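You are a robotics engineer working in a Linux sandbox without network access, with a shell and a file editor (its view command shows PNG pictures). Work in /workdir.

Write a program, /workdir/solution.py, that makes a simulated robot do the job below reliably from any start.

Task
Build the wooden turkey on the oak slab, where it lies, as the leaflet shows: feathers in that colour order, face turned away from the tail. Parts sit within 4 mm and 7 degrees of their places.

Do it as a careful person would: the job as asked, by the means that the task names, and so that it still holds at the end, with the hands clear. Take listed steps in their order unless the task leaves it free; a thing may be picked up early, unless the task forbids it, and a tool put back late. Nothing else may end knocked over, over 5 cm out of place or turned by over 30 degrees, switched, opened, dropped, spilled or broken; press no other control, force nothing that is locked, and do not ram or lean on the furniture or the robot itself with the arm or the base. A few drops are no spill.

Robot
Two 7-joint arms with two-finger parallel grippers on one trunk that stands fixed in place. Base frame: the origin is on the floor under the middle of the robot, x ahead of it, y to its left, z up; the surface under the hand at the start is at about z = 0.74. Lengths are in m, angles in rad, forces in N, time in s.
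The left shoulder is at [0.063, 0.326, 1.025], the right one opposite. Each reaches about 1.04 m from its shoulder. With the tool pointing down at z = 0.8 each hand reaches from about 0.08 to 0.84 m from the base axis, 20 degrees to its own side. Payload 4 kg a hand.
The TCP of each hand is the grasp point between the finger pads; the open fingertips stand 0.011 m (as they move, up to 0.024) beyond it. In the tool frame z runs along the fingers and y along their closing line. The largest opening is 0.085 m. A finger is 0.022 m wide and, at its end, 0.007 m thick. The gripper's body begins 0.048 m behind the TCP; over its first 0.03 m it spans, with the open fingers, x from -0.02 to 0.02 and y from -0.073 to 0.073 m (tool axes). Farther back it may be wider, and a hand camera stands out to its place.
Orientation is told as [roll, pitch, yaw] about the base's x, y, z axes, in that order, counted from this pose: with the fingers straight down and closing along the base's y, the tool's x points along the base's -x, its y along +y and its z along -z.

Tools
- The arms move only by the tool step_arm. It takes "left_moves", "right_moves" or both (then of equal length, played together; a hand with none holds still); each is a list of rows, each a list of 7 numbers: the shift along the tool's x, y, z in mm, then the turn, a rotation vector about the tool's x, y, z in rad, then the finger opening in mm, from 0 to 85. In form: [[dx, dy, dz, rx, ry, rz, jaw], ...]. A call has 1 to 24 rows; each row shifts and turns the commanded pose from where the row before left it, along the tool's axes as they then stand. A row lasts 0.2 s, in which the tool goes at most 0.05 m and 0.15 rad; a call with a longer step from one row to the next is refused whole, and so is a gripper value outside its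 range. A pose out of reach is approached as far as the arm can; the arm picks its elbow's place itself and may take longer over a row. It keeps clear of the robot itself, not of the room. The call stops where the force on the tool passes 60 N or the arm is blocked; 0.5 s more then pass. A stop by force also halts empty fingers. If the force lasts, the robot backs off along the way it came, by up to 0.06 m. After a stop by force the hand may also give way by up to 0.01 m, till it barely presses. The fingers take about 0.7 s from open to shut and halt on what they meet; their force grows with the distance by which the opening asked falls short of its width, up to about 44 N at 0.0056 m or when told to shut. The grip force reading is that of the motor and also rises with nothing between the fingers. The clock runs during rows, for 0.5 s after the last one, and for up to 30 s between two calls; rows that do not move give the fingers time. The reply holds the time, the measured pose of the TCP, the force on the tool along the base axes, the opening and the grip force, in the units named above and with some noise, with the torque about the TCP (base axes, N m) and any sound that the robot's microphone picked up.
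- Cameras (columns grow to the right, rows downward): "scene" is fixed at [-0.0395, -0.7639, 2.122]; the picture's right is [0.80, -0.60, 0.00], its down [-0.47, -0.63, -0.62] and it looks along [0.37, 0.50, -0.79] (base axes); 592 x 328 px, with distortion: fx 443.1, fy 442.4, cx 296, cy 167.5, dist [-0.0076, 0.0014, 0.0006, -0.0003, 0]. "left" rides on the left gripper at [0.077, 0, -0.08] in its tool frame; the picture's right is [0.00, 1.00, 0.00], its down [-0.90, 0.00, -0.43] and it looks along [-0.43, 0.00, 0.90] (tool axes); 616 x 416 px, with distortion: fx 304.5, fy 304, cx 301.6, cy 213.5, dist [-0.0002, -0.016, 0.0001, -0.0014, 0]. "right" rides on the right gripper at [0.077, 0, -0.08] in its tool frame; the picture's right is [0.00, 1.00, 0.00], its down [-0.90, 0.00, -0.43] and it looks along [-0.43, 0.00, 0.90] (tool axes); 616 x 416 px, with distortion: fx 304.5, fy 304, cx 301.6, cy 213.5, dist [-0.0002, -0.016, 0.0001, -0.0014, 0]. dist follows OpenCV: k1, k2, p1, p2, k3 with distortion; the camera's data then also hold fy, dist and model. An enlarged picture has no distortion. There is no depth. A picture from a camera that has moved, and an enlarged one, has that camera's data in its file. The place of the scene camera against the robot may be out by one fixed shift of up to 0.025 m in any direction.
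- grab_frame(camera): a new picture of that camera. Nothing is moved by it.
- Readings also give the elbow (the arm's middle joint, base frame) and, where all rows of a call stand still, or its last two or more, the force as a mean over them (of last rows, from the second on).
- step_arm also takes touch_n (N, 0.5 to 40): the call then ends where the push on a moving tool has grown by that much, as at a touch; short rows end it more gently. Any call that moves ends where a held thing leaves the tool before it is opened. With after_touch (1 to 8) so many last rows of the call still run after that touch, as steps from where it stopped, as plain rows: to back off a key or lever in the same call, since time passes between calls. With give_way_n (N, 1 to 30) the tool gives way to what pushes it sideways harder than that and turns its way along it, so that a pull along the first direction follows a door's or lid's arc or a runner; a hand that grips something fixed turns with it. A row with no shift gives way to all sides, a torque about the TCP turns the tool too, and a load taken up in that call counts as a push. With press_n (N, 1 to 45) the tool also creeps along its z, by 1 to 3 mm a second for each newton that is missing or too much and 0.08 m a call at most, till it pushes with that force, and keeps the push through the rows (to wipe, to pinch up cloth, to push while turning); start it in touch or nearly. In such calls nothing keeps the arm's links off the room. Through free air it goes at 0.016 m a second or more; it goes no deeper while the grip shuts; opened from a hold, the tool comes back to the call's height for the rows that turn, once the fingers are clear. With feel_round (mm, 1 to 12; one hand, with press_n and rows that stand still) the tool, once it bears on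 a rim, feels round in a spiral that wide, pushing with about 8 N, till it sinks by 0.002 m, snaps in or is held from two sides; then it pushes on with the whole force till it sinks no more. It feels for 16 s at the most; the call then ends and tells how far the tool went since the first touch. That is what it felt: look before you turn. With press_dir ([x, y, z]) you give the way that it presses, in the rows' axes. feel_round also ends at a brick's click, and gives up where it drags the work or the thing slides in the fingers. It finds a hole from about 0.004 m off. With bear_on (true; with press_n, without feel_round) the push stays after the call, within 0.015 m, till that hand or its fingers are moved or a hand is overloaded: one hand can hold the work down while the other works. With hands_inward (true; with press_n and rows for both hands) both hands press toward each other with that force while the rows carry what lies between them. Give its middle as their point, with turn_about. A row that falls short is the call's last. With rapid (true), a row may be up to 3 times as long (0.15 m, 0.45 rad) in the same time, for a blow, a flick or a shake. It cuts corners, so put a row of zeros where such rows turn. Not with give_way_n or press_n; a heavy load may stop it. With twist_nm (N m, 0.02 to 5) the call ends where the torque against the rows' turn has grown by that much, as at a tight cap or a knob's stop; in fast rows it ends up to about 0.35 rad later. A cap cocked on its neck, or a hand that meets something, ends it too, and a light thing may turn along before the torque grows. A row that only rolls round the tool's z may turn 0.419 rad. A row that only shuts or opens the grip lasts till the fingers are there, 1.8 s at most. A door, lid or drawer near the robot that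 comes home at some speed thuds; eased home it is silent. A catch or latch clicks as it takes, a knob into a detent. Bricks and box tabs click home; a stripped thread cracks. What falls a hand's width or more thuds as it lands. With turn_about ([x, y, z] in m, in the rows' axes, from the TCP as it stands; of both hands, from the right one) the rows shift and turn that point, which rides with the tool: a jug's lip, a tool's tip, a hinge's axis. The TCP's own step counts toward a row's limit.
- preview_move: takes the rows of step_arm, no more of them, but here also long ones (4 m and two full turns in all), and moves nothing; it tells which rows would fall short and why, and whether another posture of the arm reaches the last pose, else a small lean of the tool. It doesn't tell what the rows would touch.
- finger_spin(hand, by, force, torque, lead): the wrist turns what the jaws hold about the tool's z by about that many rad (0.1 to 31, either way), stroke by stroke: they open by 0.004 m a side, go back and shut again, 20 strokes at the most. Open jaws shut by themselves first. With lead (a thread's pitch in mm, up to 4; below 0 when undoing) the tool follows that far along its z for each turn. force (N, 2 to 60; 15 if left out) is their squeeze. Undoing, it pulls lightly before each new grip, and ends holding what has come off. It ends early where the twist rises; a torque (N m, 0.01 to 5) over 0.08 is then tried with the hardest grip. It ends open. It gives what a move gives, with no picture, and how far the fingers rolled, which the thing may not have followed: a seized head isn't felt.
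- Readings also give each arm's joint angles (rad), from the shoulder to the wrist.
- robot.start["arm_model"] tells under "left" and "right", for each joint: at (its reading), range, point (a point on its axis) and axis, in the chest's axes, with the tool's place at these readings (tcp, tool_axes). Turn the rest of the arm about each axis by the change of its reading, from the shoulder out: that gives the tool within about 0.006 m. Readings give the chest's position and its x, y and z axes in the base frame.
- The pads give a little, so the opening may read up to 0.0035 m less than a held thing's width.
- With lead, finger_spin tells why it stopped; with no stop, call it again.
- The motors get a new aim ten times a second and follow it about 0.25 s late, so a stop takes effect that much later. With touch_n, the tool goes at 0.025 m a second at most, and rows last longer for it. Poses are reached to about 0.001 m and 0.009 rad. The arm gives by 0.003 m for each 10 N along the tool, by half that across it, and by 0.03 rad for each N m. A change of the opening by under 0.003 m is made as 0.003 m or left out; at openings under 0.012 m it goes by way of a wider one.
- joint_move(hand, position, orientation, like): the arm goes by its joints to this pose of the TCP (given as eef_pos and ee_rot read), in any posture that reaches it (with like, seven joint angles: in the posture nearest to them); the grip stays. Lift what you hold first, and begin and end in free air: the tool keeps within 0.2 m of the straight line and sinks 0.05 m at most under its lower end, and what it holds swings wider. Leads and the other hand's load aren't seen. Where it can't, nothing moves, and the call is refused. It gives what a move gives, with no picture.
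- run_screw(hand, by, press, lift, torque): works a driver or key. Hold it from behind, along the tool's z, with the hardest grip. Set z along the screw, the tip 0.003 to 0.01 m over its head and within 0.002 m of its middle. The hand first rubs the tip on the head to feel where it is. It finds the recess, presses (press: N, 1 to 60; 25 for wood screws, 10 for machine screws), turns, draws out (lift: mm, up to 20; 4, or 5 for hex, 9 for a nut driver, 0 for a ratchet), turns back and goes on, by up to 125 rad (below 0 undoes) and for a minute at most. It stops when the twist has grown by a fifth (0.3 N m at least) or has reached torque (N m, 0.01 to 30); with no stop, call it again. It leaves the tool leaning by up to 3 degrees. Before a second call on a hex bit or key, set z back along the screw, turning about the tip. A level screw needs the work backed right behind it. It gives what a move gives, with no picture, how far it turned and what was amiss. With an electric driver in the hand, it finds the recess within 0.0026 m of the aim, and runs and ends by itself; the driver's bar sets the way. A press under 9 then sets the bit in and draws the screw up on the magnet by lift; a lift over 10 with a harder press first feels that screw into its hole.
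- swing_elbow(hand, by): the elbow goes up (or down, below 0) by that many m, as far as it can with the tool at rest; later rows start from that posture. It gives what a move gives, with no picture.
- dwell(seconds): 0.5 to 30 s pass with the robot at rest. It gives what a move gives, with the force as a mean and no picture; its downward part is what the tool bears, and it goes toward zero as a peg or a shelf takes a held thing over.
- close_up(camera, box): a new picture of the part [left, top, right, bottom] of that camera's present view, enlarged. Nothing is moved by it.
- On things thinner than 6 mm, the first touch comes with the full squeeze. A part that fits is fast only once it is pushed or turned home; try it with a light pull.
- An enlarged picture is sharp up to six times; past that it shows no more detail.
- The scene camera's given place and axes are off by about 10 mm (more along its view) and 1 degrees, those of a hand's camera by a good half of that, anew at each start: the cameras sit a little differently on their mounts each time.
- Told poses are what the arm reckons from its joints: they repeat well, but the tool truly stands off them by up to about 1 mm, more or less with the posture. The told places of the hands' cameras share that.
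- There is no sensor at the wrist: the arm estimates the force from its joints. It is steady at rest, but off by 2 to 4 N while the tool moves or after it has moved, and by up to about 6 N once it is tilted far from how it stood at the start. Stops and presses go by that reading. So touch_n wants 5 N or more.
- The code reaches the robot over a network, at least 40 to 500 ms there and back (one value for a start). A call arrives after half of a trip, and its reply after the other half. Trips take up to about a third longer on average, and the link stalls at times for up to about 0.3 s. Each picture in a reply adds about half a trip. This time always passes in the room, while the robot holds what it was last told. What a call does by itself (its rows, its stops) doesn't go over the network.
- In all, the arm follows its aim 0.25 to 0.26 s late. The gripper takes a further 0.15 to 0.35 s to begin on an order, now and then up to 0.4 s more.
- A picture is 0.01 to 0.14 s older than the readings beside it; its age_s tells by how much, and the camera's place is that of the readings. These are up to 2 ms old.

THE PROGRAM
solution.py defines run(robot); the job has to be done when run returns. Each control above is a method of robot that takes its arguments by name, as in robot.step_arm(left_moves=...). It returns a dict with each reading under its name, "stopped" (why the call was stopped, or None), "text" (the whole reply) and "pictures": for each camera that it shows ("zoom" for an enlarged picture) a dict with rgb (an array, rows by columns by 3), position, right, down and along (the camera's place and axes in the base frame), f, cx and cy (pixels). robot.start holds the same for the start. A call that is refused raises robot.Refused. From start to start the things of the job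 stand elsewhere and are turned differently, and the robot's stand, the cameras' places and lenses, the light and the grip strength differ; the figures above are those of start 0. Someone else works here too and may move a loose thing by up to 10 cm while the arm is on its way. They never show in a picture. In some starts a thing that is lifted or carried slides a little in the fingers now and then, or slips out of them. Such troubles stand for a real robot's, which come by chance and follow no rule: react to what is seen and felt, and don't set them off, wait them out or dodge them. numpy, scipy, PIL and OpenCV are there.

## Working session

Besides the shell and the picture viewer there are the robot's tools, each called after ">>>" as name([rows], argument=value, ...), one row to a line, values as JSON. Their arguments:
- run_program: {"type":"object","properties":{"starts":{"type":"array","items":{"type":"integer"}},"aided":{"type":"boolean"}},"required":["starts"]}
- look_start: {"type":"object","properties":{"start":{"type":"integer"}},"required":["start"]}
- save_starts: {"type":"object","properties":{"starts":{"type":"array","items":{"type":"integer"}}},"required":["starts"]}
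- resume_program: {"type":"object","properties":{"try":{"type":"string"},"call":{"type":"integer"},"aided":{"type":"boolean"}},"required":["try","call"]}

Start 0 reads:
time_s: 0.0
left_eef_pos: [0.4771, 0.2611, 1.0456]
left_ee_rot: [0.0, -0.002, 0.002]
left_force: [0.0, 0.0, 0.0]
left_torque: [0.0, 0.0, 0.0]
left_opening: 0.0853
left_grip_force: 0.1
left_joint angles: [2.438, -0.812, 1.447, 1.555, 0.81, 1.67, 2.199]
left_elbow: [0.2969, 0.516, 1.319]
right_eef_pos: [0.4999, -0.2128, 1.0163]
right_ee_rot: [0.0, 0.0, 0.0]
right_force: [0.0, 0.0, 0.0]
right_torque: [0.0, 0.0, 0.0]
right_opening: 0.0853
right_grip_force: 0.0
right_joint angles: [-0.309, 0.531, -0.923, 1.466, 0.426, 1.356, 2.505]
right_elbow: [0.2558, -0.4011, 1.39]
chest position: [-0.0, -0.0002, 1.0247]
chest axes: [[1.0, 0.0, 0.0], [0.0, 1.0, 0.0], [0.0, 0.0, 1.0]]
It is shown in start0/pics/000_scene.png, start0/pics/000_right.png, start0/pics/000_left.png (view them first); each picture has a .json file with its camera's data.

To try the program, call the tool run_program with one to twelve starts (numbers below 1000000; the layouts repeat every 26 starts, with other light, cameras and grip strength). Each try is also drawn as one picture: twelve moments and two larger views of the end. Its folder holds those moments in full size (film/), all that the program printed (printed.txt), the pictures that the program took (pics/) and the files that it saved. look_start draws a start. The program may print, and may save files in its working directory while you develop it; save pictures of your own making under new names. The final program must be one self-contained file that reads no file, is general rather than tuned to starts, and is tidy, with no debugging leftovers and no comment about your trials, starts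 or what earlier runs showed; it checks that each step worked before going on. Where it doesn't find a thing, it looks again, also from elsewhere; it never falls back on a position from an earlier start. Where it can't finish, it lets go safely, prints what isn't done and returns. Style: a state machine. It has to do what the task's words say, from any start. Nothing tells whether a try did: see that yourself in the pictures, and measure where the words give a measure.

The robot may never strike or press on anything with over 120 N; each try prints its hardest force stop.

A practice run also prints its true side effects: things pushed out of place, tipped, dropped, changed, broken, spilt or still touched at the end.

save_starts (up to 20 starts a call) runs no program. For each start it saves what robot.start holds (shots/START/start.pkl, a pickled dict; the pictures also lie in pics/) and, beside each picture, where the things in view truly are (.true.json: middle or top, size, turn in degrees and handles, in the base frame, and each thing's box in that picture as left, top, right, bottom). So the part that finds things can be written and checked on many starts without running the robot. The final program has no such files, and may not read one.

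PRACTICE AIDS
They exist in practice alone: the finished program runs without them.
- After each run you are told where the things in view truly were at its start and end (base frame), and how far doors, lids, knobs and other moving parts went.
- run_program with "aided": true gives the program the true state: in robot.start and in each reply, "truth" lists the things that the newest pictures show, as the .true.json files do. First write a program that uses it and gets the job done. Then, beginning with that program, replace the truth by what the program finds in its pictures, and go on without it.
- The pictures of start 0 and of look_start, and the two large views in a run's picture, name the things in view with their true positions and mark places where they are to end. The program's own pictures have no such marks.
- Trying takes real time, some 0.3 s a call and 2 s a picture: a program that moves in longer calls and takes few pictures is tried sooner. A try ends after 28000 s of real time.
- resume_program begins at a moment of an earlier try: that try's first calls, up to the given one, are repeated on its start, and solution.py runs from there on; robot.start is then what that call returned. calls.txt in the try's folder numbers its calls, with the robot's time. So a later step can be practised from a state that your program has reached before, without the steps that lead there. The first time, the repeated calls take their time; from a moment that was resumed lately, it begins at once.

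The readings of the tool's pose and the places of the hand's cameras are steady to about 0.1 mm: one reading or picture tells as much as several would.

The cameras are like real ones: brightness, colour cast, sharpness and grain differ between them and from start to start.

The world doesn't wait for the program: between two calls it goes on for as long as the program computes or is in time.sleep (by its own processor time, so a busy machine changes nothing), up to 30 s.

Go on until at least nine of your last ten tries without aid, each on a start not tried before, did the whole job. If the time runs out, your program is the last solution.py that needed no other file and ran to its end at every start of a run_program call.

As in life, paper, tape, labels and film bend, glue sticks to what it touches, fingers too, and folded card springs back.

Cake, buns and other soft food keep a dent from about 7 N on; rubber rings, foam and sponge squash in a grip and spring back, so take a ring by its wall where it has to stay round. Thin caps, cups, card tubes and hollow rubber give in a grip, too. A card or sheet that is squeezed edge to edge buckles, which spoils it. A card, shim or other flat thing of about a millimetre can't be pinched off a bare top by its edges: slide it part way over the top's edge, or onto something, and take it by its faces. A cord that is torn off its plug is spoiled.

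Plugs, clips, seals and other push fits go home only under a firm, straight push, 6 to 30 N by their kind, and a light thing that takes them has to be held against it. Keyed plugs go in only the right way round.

```bash
cd /workdir; ls -laR . | head -50; cat start0/pics/*.json; nproc; free -g; python3 -c "import cv2, scipy, numpy, sys; print(cv2.__version__, scipy.__version__, numpy.__version__, sys.version)"
```

```text
.:
total 16
drwxr-xr-x  4 agent agent 4096 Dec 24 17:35 .
drwxr-xr-x 22 root  root  4096 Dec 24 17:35 ..
drwxr-xr-x  2 agent agent 4096 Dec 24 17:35 pics
drwxr-xr-x  3 agent agent 4096 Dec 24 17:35 start0

./pics:
total 8
drwxr-xr-x 2 agent agent 4096 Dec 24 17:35 .
drwxr-xr-x 4 agent agent 4096 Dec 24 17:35 ..

./start0:
total 12
drwxr-xr-x 3 agent agent 4096 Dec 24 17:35 .
drwxr-xr-x 4 agent agent 4096 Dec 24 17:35 ..
drwxr-xr-x 2 agent agent 4096 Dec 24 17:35 pics

./start0/pics:
total 988
drwxr-xr-x 2 agent agent   4096 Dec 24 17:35 .
drwxr-xr-x 3 agent agent   4096 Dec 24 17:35 ..
-rw-r--r-- 1 agent agent    273 Jan  1  1970 000_left.json
-rw-r--r-- 1 agent agent 291323 Jan  1  1970 000_left.png
-rw-r--r-- 1 agent agent    275 Jan  1  1970 000_right.json
-rw-r--r-- 1 agent agent 366181 Jan  1  1970 000_right.png
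-rw-r--r-- 1 agent agent    277 Jan  1  1970 000_scene.json
-rw-r--r-- 1 agent agent 326838 Jan  1  1970 000_scene.png
{"position": [0.4006, 0.2612, 1.1247], "right": [-0.0019, 1.0, -0.0007], "down": [0.9017, 0.002, 0.4322], "along": [0.4322, 0.0003, -0.9018], "f": 304.5, "cx": 301.6, "cy": 213.5, "fy": 304.0, "dist": [-0.0002, -0.016, 0.0001, -0.0014, 0], "model": "radial", "age_s": 0.04}{"position": [0.4226, -0.2142, 1.0958], "right": [-0.0011, 1.0, 0.0003], "down": [0.9025, 0.0009, 0.4308], "along": [0.4308, 0.0008, -0.9025], "f": 304.5, "cx": 301.6, "cy": 213.5, "fy": 304.0, "dist": [-0.0002, -0.016, 0.0001, -0.0014, 0], "model": "radial", "age_s": 0.022}{"position": [-0.0395, -0.7639, 2.122], "right": [0.8034, -0.5954, 0.0], "down": [-0.4688, -0.6326, -0.6164], "along": [0.367, 0.4953, -0.7874], "f": 443.1, "cx": 296.0, "cy": 167.5, "fy": 442.4, "dist": [-0.0076, 0.0014, 0.0006, -0.0003, 0], "model": "radial", "age_s": 0.028}2
               total        used        free      shared  buff/cache   available
Mem:               3           0           3           0           0           3
Swap:              0           0           0
4.12.0 1.16.1 2.3.5 3.13.15 (main, Aug  5 2026, 12:25:43) [GCC 15.3.0]
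```

View /workdir/start0/pics/000_scene.png

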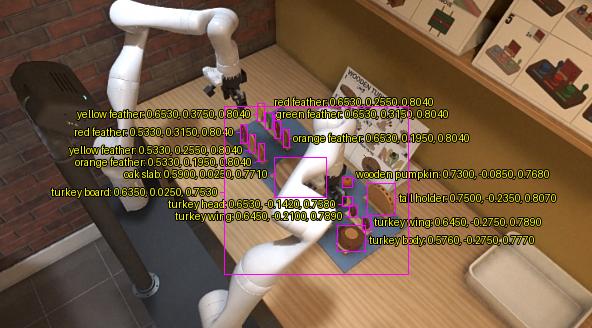

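View /workdir/start0/pics/000_right.png

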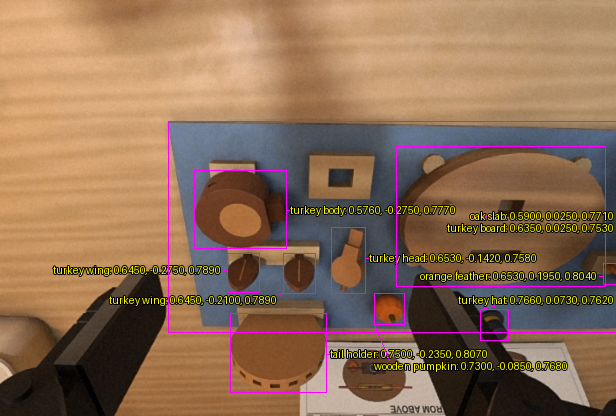

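View /workdir/start0/pics/000_left.png

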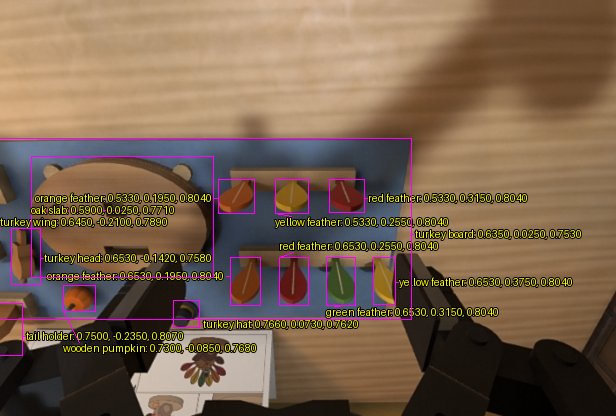

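>>> save_starts(starts=[0,1,2,3,4,5,6,7,8,9,10,11,12])

```text
shots/0: start.pkl, pics/000_scene.true.json, pics/000_right.true.json, pics/000_left.true.json
shots/1: start.pkl, pics/000_scene.true.json, pics/000_right.true.json, pics/000_left.true.json
shots/2: start.pkl, pics/000_scene.true.json, pics/000_right.true.json, pics/000_left.true.json
shots/3: start.pkl, pics/000_scene.true.json, pics/000_right.true.json, pics/000_left.true.json
shots/4: start.pkl, pics/000_scene.true.json, pics/000_right.true.json, pics/000_left.true.json
shots/5: start.pkl, pics/000_scene.true.json, pics/000_right.true.json, pics/000_left.true.json
shots/6: start.pkl, pics/000_scene.true.json, pics/000_right.true.json, pics/000_left.true.json
shots/7: start.pkl, pics/000_scene.true.json, pics/000_right.true.json, pics/000_left.true.json
shots/8: start.pkl, pics/000_scene.true.json, pics/000_right.true.json, pics/000_left.true.json
shots/9: start.pkl, pics/000_scene.true.json, pics/000_right.true.json, pics/000_left.true.json
shots/10: start.pkl, pics/000_scene.true.json, pics/000_right.true.json, pics/000_left.true.json
shots/11: start.pkl, pics/000_scene.true.json, pics/000_right.true.json, pics/000_left.true.json
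shots/12: start.pkl, pics/000_scene.true.json, pics/000_right.true.json, pics/000_left.true.json
```

>>> look_start(start=1)

```text
time_s: 0.0
left_eef_pos: [0.4473, 0.1042, 1.0347]
left_ee_rot: [0.0, 0.002, 0.0]
left_force: [0.0, 0.0, 0.0]
left_torque: [0.0, 0.0, 0.0]
left_opening: 0.0853
left_grip_force: 0.1
left_joint angles: [0.148, 0.407, -0.564, 1.452, 0.218, 1.347, 2.419]
left_elbow: [0.2218, 0.3121, 1.4131]
right_eef_pos: [0.4561, -0.2968, 1.0659]
right_ee_rot: [0.0, -0.002, 0.0]
right_force: [0.0, 0.0, 0.0]
right_torque: [0.0, 0.0, 0.0]
right_opening: 0.0853
right_grip_force: 0.0
right_joint angles: [-0.78, 0.593, -1.473, 1.525, 0.592, 1.553, 2.457]
right_elbow: [0.2159, -0.4999, 1.3768]
chest position: [0.0, -0.0001, 1.0249]
chest axes: [[1.0, 0.0, 0.0], [0.0, 1.0, 0.0], [0.0, 0.0, 1.0]]
pictures: runs/002_start1/pics/000_scene.png, runs/002_start1/pics/000_right.png, runs/002_start1/pics/000_left.png
```

```bash
cd /workdir; ls shots/0 shots/0/pics; cat shots/0/pics/000_scene.true.json; echo; cat shots/1/pics/000_right.true.json; python3 -c "
import pickle
d=pickle.load(open('shots/0/start.pkl','rb'))
for k,v in d.items():
    if k=='pictures':
        for c,p in v.items(): print(c,{a:(b if a!='rgb' else b.shape) for a,b in p.items()})
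    else: print(k,repr(v))
"
```

```text
shots/0:
pics
start.pkl

shots/0/pics:
000_left.json
000_left.png
000_left.true.json
000_right.json
000_right.png
000_right.true.json
000_scene.json
000_scene.png
000_scene.true.json
{"time_s": 0.0, "things": [{"name": "tail holder", "centre": [0.75, -0.235, 0.807], "size": [0.12, 0.02, 0.117], "yaw": -90.0, "tilt": 0, "foot_top_z": [0.749, 0.866], "box": [367, 183, 395, 215]}, {"name": "red feather", "centre": [0.533, 0.315, 0.804], "size": [0.036, 0.006, 0.112], "yaw": -90.0, "tilt": 2, "foot_top_z": [0.748, 0.86], "box": [240, 124, 247, 143]}, {"name": "orange feather", "centre": [0.653, 0.195, 0.804], "size": [0.036, 0.006, 0.112], "yaw": -90.0, "tilt": 2, "foot_top_z": [0.748, 0.86], "box": [283, 129, 289, 147]}, {"name": "yellow feather", "centre": [0.533, 0.255, 0.804], "size": [0.036, 0.006, 0.112], "yaw": -90.0, "tilt": 2, "foot_top_z": [0.748, 0.86], "box": [249, 134, 255, 152]}, {"name": "green feather", "centre": [0.653, 0.315, 0.804], "size": [0.036, 0.006, 0.112], "yaw": -90.0, "tilt": 2, "foot_top_z": [0.748, 0.86], "box": [265, 112, 272, 129]}, {"name": "yellow feather", "centre": [0.653, 0.375, 0.804], "size": [0.036, 0.006, 0.112], "yaw": -90.0, "tilt": 2, "foot_top_z": [0.748, 0.86], "box": [257, 103, 264, 121]}, {"name": "orange feather", "centre": [0.533, 0.195, 0.804], "size": [0.036, 0.006, 0.112], "yaw": -90.0, "tilt": 2, "foot_top_z": [0.748, 0.86], "box": [258, 143, 264, 161]}, {"name": "red feather", "centre": [0.653, 0.255, 0.804], "size": [0.036, 0.006, 0.112], "yaw": -90.0, "tilt": 2, "foot_top_z": [0.748, 0.86], "box": [274, 120, 280, 138]}, {"name": "turkey body", "centre": [0.576, -0.275, 0.777], "size": [0.086, 0.036, 0.096], "yaw": -173.0, "tilt": 92, "foot_top_z": [0.747, 0.807], "box": [337, 225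, 365, 251]}, {"name": "turkey wing", "centre": [0.645, -0.21, 0.789], "size": [0.036, 0.006, 0.082], "yaw": -90.0, "tilt": 0, "foot_top_z": [0.748, 0.83], "box": [349, 205, 357, 217]}, {"name": "turkey wing", "centre": [0.645, -0.275, 0.789], "size": [0.036, 0.006, 0.082], "yaw": -90.0, "tilt": 0, "foot_top_z": [0.748, 0.83], "box": [362, 217, 370, 230]}, {"name": "turkey head", "centre": [0.653, -0.142, 0.758], "size": [0.041, 0.029, 0.086], "yaw": 87.0, "tilt": 79, "foot_top_z": [0.727, 0.79], "box": [342, 196, 352, 206]}, {"name": "turkey hat", "centre": [0.766, 0.073, 0.762], "size": [0.042, 0.04, 0.028], "yaw": 152.0, "tilt": 0, "foot_top_z": [0.748, 0.776]}, {"name": "wooden pumpkin", "centre": [0.73, -0.085, 0.768], "size": [0.04, 0.04, 0.04], "yaw": 104.0, "tilt": 0, "foot_top_z": [0.748, 0.788], "box": [342, 177, 352, 187]}, {"name": "oak slab", "centre": [0.59, 0.025, 0.771], "size": [0.229, 0.169, 0.046], "yaw": -90.0, "tilt": 0, "foot_top_z": [0.748, 0.794], "box": [274, 157, 326, 197]}, {"name": "turkey board", "centre": [0.635, 0.025, 0.753], "size": [0.76, 0.3, 0.026], "yaw": -90.0, "tilt": 0, "foot_top_z": [0.74, 0.766], "box": [224, 106, 408, 274]}]}
{"time_s": 0.0, "things": [{"name": "tail holder", "centre": [0.75, -0.335, 0.807], "size": [0.12, 0.02, 0.117], "yaw": -90.0, "tilt": 0, "foot_top_z": [0.749, 0.866], "box": [240, 315, 319, 379]}, {"name": "red feather", "centre": [0.533, 0.215, 0.804], "size": [0.036, 0.006, 0.112], "yaw": -90.0, "tilt": 2, "foot_top_z": [0.748, 0.86]}, {"name": "orange feather", "centre": [0.653, 0.095, 0.804], "size": [0.036, 0.006, 0.112], "yaw": -90.0, "tilt": 2, "foot_top_z": [0.748, 0.86], "box": [555, 270, 620, 318]}, {"name": "yellow feather", "centre": [0.533, 0.155, 0.804], "size": [0.036, 0.006, 0.112], "yaw":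 -90.0, "tilt": 2, "foot_top_z": [0.748, 0.86]}, {"name": "green feather", "centre": [0.653, 0.215, 0.804], "size": [0.036, 0.006, 0.112], "yaw": -90.0, "tilt": 2, "foot_top_z": [0.748, 0.86]}, {"name": "yellow feather", "centre": [0.653, 0.275, 0.804], "size": [0.036, 0.006, 0.112], "yaw": -90.0, "tilt": 2, "foot_top_z": [0.748, 0.86]}, {"name": "orange feather", "centre": [0.533, 0.095, 0.804], "size": [0.036, 0.006, 0.112], "yaw": -90.0, "tilt": 2, "foot_top_z": [0.748, 0.86], "box": [586, 198, 626, 225]}, {"name": "red feather", "centre": [0.653, 0.155, 0.804], "size": [0.036, 0.006, 0.112], "yaw": -90.0, "tilt": 2, "foot_top_z": [0.748, 0.86], "box": [593, 270, 626, 303]}, {"name": "turkey body", "centre": [0.649, -0.506, 0.788], "size": [0.086, 0.036, 0.096], "yaw": -7.0, "tilt": 0, "foot_top_z": [0.74, 0.836], "box": [132, 249, 182, 310]}, {"name": "turkey wing", "centre": [0.645, -0.31, 0.789], "size": [0.036, 0.006, 0.082], "yaw": -90.0, "tilt": 0, "foot_top_z": [0.748, 0.83], "box": [282, 265, 309, 298]}, {"name": "turkey wing", "centre": [0.645, -0.375, 0.789], "size": [0.036, 0.006, 0.082], "yaw": -90.0, "tilt": 0, "foot_top_z": [0.748, 0.83], "box": [236, 265, 263, 298]}, {"name": "turkey head", "centre": [0.572, -0.344, 0.759], "size": [0.041, 0.029, 0.086], "yaw": 92.0, "tilt": 83, "foot_top_z": [0.731, 0.787], "box": [260, 193, 291, 252]}, {"name": "turkey hat", "centre": [0.736, -0.042, 0.762], "size": [0.042, 0.04, 0.028], "yaw": -105.0, "tilt": 0, "foot_top_z": [0.748, 0.776], "box": [452, 297, 470, 308]}, {"name": "wooden pumpkin", "centre": [0.732, -0.158, 0.768], "size": [0.04, 0.04, 0.04], "yaw": 17.0, "tilt": 0, "foot_top_z": [0.748, 0.788], "box": [377, 298, 402, 324]}, {"name": "oak slab", "centre": [0.59, -0.075, 0.771], "size": [0.229, 0.169,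 0.046], "yaw": -90.0, "tilt": 0, "foot_top_z": [0.748, 0.794], "box": [377, 175, 549, 290]}, {"name": "turkey board", "centre": [0.635, -0.075, 0.753], "size": [0.76, 0.3, 0.026], "yaw": -90.0, "tilt": 0, "foot_top_z": [0.74, 0.766], "box": [187, 160, 626, 329]}]}stopped None
text 'time_s: 0.0\nleft_eef_pos: [0.4771, 0.2611, 1.0456]\nleft_ee_rot: [0.0, -0.002, 0.002]\nleft_force: [0.0, 0.0, 0.0]\nleft_torque: [0.0, 0.0, 0.0]\nleft_opening: 0.0853\nleft_grip_force: 0.1\nleft_joint angles: [2.438, -0.812, 1.447, 1.555, 0.81, 1.67, 2.199]\nleft_elbow: [0.2969, 0.516, 1.319]\nright_eef_pos: [0.4999, -0.2128, 1.0163]\nright_ee_rot: [0.0, 0.0, 0.0]\nright_force: [0.0, 0.0, 0.0]\nright_torque: [0.0, 0.0, 0.0]\nright_opening: 0.0853\nright_grip_force: 0.0\nright_joint angles: [-0.309, 0.531, -0.923, 1.466, 0.426, 1.356, 2.505]\nright_elbow: [0.2558, -0.4011, 1.39]\nchest position: [-0.0, -0.0002, 1.0247]\nchest axes: [[1.0, 0.0, 0.0], [0.0, 1.0, 0.0], [0.0, 0.0, 1.0]]'
time_s 0.0
left_eef_pos [0.4771, 0.2611, 1.0456]
left_ee_rot [0.0, -0.002, 0.002]
left_force [0.0, 0.0, 0.0]
left_torque [0.0, 0.0, 0.0]
left_opening 0.0853
left_grip_force 0.1
left_joint angles [2.438, -0.812, 1.447, 1.555, 0.81, 1.67, 2.199]
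left_elbow [0.2969, 0.516, 1.319]
right_eef_pos [0.4999, -0.2128, 1.0163]
right_ee_rot [0.0, 0.0, 0.0]
right_force [0.0, 0.0, 0.0]
right_torque [0.0, 0.0, 0.0]
right_opening 0.0853
right_grip_force 0.0
right_joint angles [-0.309, 0.531, -0.923, 1.466, 0.426, 1.356, 2.505]
right_elbow [0.2558, -0.4011, 1.39]
chest position [-0.0, -0.0002, 1.0247]
chest axes [[1.0, 0.0, 0.0], [0.0, 1.0, 0.0], [0.0, 0.0, 1.0]]
scene {'position': array([-0.0395, -0.7639,  2.122 ]), 'right': array([ 0.8034, -0.5954,  0.    ]), 'down': array([-0.4688, -0.6326, -0.6164]), 'along': array([ 0.367 ,  0.4953, -0.7874]), 'f': 443.1, 'cx': 296.0, 'cy': 167.5, 'fy': 442.4, 'dist': array([-0.0076,  0.0014,  0.0006, -0.0003,  0.    ]), 'model': 'radial', 'age_s': 0.028, 'rgb': (328, 592, 3)}
right {'position': array([ 0.4226, -0.2142,  1.0958]), 'right': array([-1.1e-03,  1.0e+00,  3.0e-04]), 'down': array([9.025e-01, 9.000e-04, 4.308e-01]), 'along': array([ 4.308e-01,  8.000e-04, -9.025e-01]), 'f': 304.5, 'cx': 301.6, 'cy': 213.5, 'fy': 304.0, 'dist': array([-0.0002, -0.016 ,  0.0001, -0.0014,  0.    ]), 'model': 'radial', 'age_s': 0.022, 'rgb': (416, 616, 3)}
left {'position': array([0.4006, 0.2612, 1.1247]), 'right': array([-1.9e-03,  1.0e+00, -7.0e-04]), 'down': array([0.9017, 0.002 , 0.4322]), 'along': array([ 4.322e-01,  3.000e-04, -9.018e-01]), 'f': 304.5, 'cx': 301.6, 'cy': 213.5, 'fy': 304.0, 'dist': array([-0.0002, -0.016 ,  0.0001, -0.0014,  0.    ]), 'model': 'radial', 'age_s': 0.04, 'rgb': (416, 616, 3)}
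arm_model {'left': {'at': [2.43788, -0.81175, 1.4474, 1.55474, 0.80948, 1.66976, 2.19999], 'range': [[-3.05433, 3.05433], [-2.19911, 2.19911], [-3.05433, 3.05433], [0.03491, 2.53073], [-3.05433, 3.05433], [-2.04204, 2.04204], [-3.05433, 3.05433]], 'point': [[0.06, 0.33, -0.1284], [0.0635, 0.3259, 0.0], [0.184, 0.4198, 0.1448], [0.2965, 0.5163, 0.2942], [0.4149, 0.3466, 0.3197], [0.4769, 0.2613, 0.3303], [0.4769, 0.2611, 0.1628]], 'axis': [[0.0, 0.0, -1.0], [0.647, -0.7625, 0.0], [0.5532, 0.4694, 0.6882], [0.6004, 0.3481, -0.72], [0.5863, -0.8038, 0.1003], [0.8079, 0.5893, 0.0005], [0.0013, -0.0009, -1.0]], 'slides': [False, False, False, False, False, False, False], 'tcp': [0.4771, 0.2609, 0.0208], 'tool_axes': [[-1.0, -0.0011, -0.0013], [-0.0011, 1.0, -0.0009], [0.0013, -0.0009, -1.0]]}, 'right': {'at': [-0.30945, 0.5311, -0.92345, 1.46538, 0.42621, 1.35664, 2.50385], 'range': [[-3.05433, 3.05433], [-2.19911, 2.19911], [-3.05433, 3.05433], [0.03491, 2.53073], [-3.05433, 3.05433], [-2.04204, 2.04204], [-3.05433, 3.05433]], 'point': [[0.06, -0.33, -0.1284], [0.0584, -0.3351, 0.0], [0.1579, -0.3736, 0.1814], [0.2564, -0.4011, 0.3654], [0.417, -0.2748, 0.3236], [0.5, -0.213, 0.301], [0.4998, -0.2129, 0.1335]], 'axis': [[0.0, 0.0, 1.0], [0.3045, 0.9525, 0.0], [-0.4824, 0.1542, -0.8623], [-0.4715, 0.7839, 0.404], [-0.7849, -0.5819, 0.213], [-0.5956, 0.8033, 0.0001], [0.0004, 0.0002, 1.0]], 'slides': [False, False, False, False, False, False, False], 'tcp': [0.4998, -0.2129, -0.0085], 'tool_axes': [[-1.0, -0.0001, 0.0004], [-0.0001, 1.0, -0.0002], [-0.0004, -0.0002, -1.0]]}}
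```

View /workdir/runs/002_start1/pics/000_scene.png

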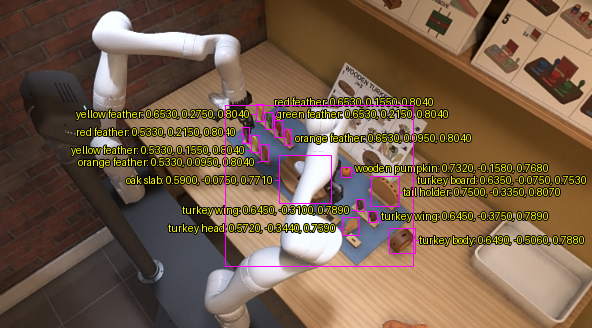

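>>> save_starts(starts=[13,14,15,16,17,18,19,20,21,22,23,24,25])

```text
shots/13: start.pkl, pics/000_scene.true.json, pics/000_right.true.json, pics/000_left.true.json
shots/14: start.pkl, pics/000_scene.true.json, pics/000_right.true.json, pics/000_left.true.json
shots/15: start.pkl, pics/000_scene.true.json, pics/000_right.true.json, pics/000_left.true.json
shots/16: start.pkl, pics/000_scene.true.json, pics/000_right.true.json, pics/000_left.true.json
shots/17: start.pkl, pics/000_scene.true.json, pics/000_right.true.json, pics/000_left.true.json
shots/18: start.pkl, pics/000_scene.true.json, pics/000_right.true.json, pics/000_left.true.json
shots/19: start.pkl, pics/000_scene.true.json, pics/000_right.true.json, pics/000_left.true.json
shots/20: start.pkl, pics/000_scene.true.json, pics/000_right.true.json, pics/000_left.true.json
shots/21: start.pkl, pics/000_scene.true.json, pics/000_right.true.json, pics/000_left.true.json
shots/22: start.pkl, pics/000_scene.true.json, pics/000_right.true.json, pics/000_left.true.json
shots/23: start.pkl, pics/000_scene.true.json, pics/000_right.true.json, pics/000_left.true.json
shots/24: start.pkl, pics/000_scene.true.json, pics/000_right.true.json, pics/000_left.true.json
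shots/25: start.pkl, pics/000_scene.true.json, pics/000_right.true.json, pics/000_left.true.json
```

```bash
cd /workdir; cat > tab.py <<'E'
import json,pickle,glob
import numpy as np
for s in range(26):
    T={}
    for c in ['scene','left','right']:
        for t in json.load(open(f'shots/{s}/pics/000_{c}.true.json'))['things']:
            T[(t['name'],tuple(t['centre']))]=t
    d=pickle.load(open(f'shots/{s}/start.pkl','rb'))
    b=[t for t in T.values() if t['name']=='turkey board'][0]
    print('---',s,'board',b['centre'],b['yaw'],b['size'],'L',d['left_eef_pos'],'R',d['right_eef_pos'])
    bc=np.array(b['centre'])
    for t in sorted(T.values(),key=lambda t:t['name']):
        if t['name']=='turkey board':continue
        if 'feather' in t['name']:continue
        print('   ',t['name'].ljust(15),np.round(np.array(t['centre'])-[bc[0],bc[1],0],3),t['yaw'],t['tilt'],t['foot_top_z'],t['size'], {k:v for k,v in t.items() if k not in('name','centre','yaw','tilt','foot_top_z','size','box')})
    print('    F',[(t['name'][0],*np.round(np.array(t['centre'])-[bc[0],bc[1],0],3)[:2].tolist(),t['yaw']) for t in sorted(T.values(),key=lambda t:t['centre']) if 'feather' in t['name']])
E
sleep 5; python3 tab.py
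```

```text
--- 0 board [0.635, 0.025, 0.753] -90.0 [0.76, 0.3, 0.026] L [0.4771, 0.2611, 1.0456] R [0.4999, -0.2128, 1.0163]
    oak slab        [-0.045  0.     0.771] -90.0 0 [0.748, 0.794] [0.229, 0.169, 0.046] {}
    tail holder     [ 0.115 -0.26   0.807] -90.0 0 [0.749, 0.866] [0.12, 0.02, 0.117] {}
    turkey body     [-0.059 -0.3    0.777] -173.0 92 [0.747, 0.807] [0.086, 0.036, 0.096] {}
    turkey hat      [0.131 0.048 0.762] 152.0 0 [0.748, 0.776] [0.042, 0.04, 0.028] {}
    turkey head     [ 0.018 -0.167  0.758] 87.0 79 [0.727, 0.79] [0.041, 0.029, 0.086] {}
    turkey wing     [ 0.01  -0.235  0.789] -90.0 0 [0.748, 0.83] [0.036, 0.006, 0.082] {}
    turkey wing     [ 0.01  -0.3    0.789] -90.0 0 [0.748, 0.83] [0.036, 0.006, 0.082] {}
    wooden pumpkin  [ 0.095 -0.11   0.768] 104.0 0 [0.748, 0.788] [0.04, 0.04, 0.04] {}
    F [('o', -0.102, 0.17, -90.0), ('y', -0.102, 0.23, -90.0), ('r', -0.102, 0.29, -90.0), ('o', 0.018, 0.17, -90.0), ('r', 0.018, 0.23, -90.0), ('g', 0.018, 0.29, -90.0), ('y', 0.018, 0.35, -90.0)]
--- 1 board [0.635, -0.075, 0.753] -90.0 [0.76, 0.3, 0.026] L [0.4473, 0.1042, 1.0347] R [0.4561, -0.2968, 1.0659]
    oak slab        [-0.045  0.     0.771] -90.0 0 [0.748, 0.794] [0.229, 0.169, 0.046] {}
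    tail holder     [ 0.115 -0.26   0.807] -90.0 0 [0.749, 0.866] [0.12, 0.02, 0.117] {}
    turkey body     [ 0.014 -0.431  0.788] -7.0 0 [0.74, 0.836] [0.086, 0.036, 0.096] {}
    turkey hat      [0.101 0.033 0.762] -105.0 0 [0.748, 0.776] [0.042, 0.04, 0.028] {}
    turkey head     [-0.063 -0.269  0.759] 92.0 83 [0.731, 0.787] [0.041, 0.029, 0.086] {}
    turkey wing     [ 0.01  -0.235  0.789] -90.0 0 [0.748, 0.83] [0.036, 0.006, 0.082] {}
    turkey wing     [ 0.01  -0.3    0.789] -90.0 0 [0.748, 0.83] [0.036, 0.006, 0.082] {}
    wooden pumpkin  [ 0.097 -0.083  0.768] 17.0 0 [0.748, 0.788] [0.04, 0.04, 0.04] {}
    F [('o', -0.102, 0.17, -90.0), ('y', -0.102, 0.23, -90.0), ('r', -0.102, 0.29, -90.0), ('o', 0.018, 0.17, -90.0), ('r', 0.018, 0.23, -90.0), ('g', 0.018, 0.29, -90.0), ('y', 0.018, 0.35, -90.0)]
--- 2 board [0.685, 0.125, 0.753] -90.0 [0.76, 0.3, 0.026] L [0.5151, 0.3697, 1.017] R [0.4582, -0.5885, 1.0253]
    oak slab        [-0.045  0.     0.771] -90.0 0 [0.748, 0.794] [0.229, 0.169, 0.046] {}
    tail holder     [ 0.115 -0.26   0.807] -90.0 0 [0.749, 0.866] [0.12, 0.02, 0.117] {}
    turkey body     [-0.03  -0.22   0.796] 85.0 0 [0.748, 0.844] [0.086, 0.036, 0.096] {}
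    turkey hat      [0.093 0.087 0.762] -112.0 0 [0.748, 0.776] [0.042, 0.04, 0.028] {}
    turkey head     [ 0.045 -0.221  0.759] 6.0 72 [0.728, 0.79] [0.041, 0.029, 0.086] {}
    turkey wing     [ 0.01  -0.235  0.789] -90.0 0 [0.748, 0.83] [0.036, 0.006, 0.082] {}
    turkey wing     [ 0.01  -0.3    0.789] -90.0 0 [0.748, 0.83] [0.036, 0.006, 0.082] {}
    wooden pumpkin  [ 0.116 -0.017  0.768] 57.0 0 [0.748, 0.788] [0.04, 0.04, 0.04] {}
    F [('o', -0.102, 0.17, -90.0), ('y', -0.102, 0.23, -90.0), ('r', -0.102, 0.29, -90.0), ('o', 0.018, 0.17, -90.0), ('r', 0.018, 0.23, -90.0), ('g', 0.018, 0.29, -90.0), ('y', 0.018, 0.35, -90.0)]Traceback (most recent call last):
  File "/workdir/tab.py", line 9, in <module>
    b=[t for t in T.values() if t['name']=='turkey board'][0]
      ~~~~~~~~~~~~~~~~~~~~~~~~~~~~~~~~~~~~~~~~~~~~~~~~~~~~^^^
IndexError: list index out of range
```

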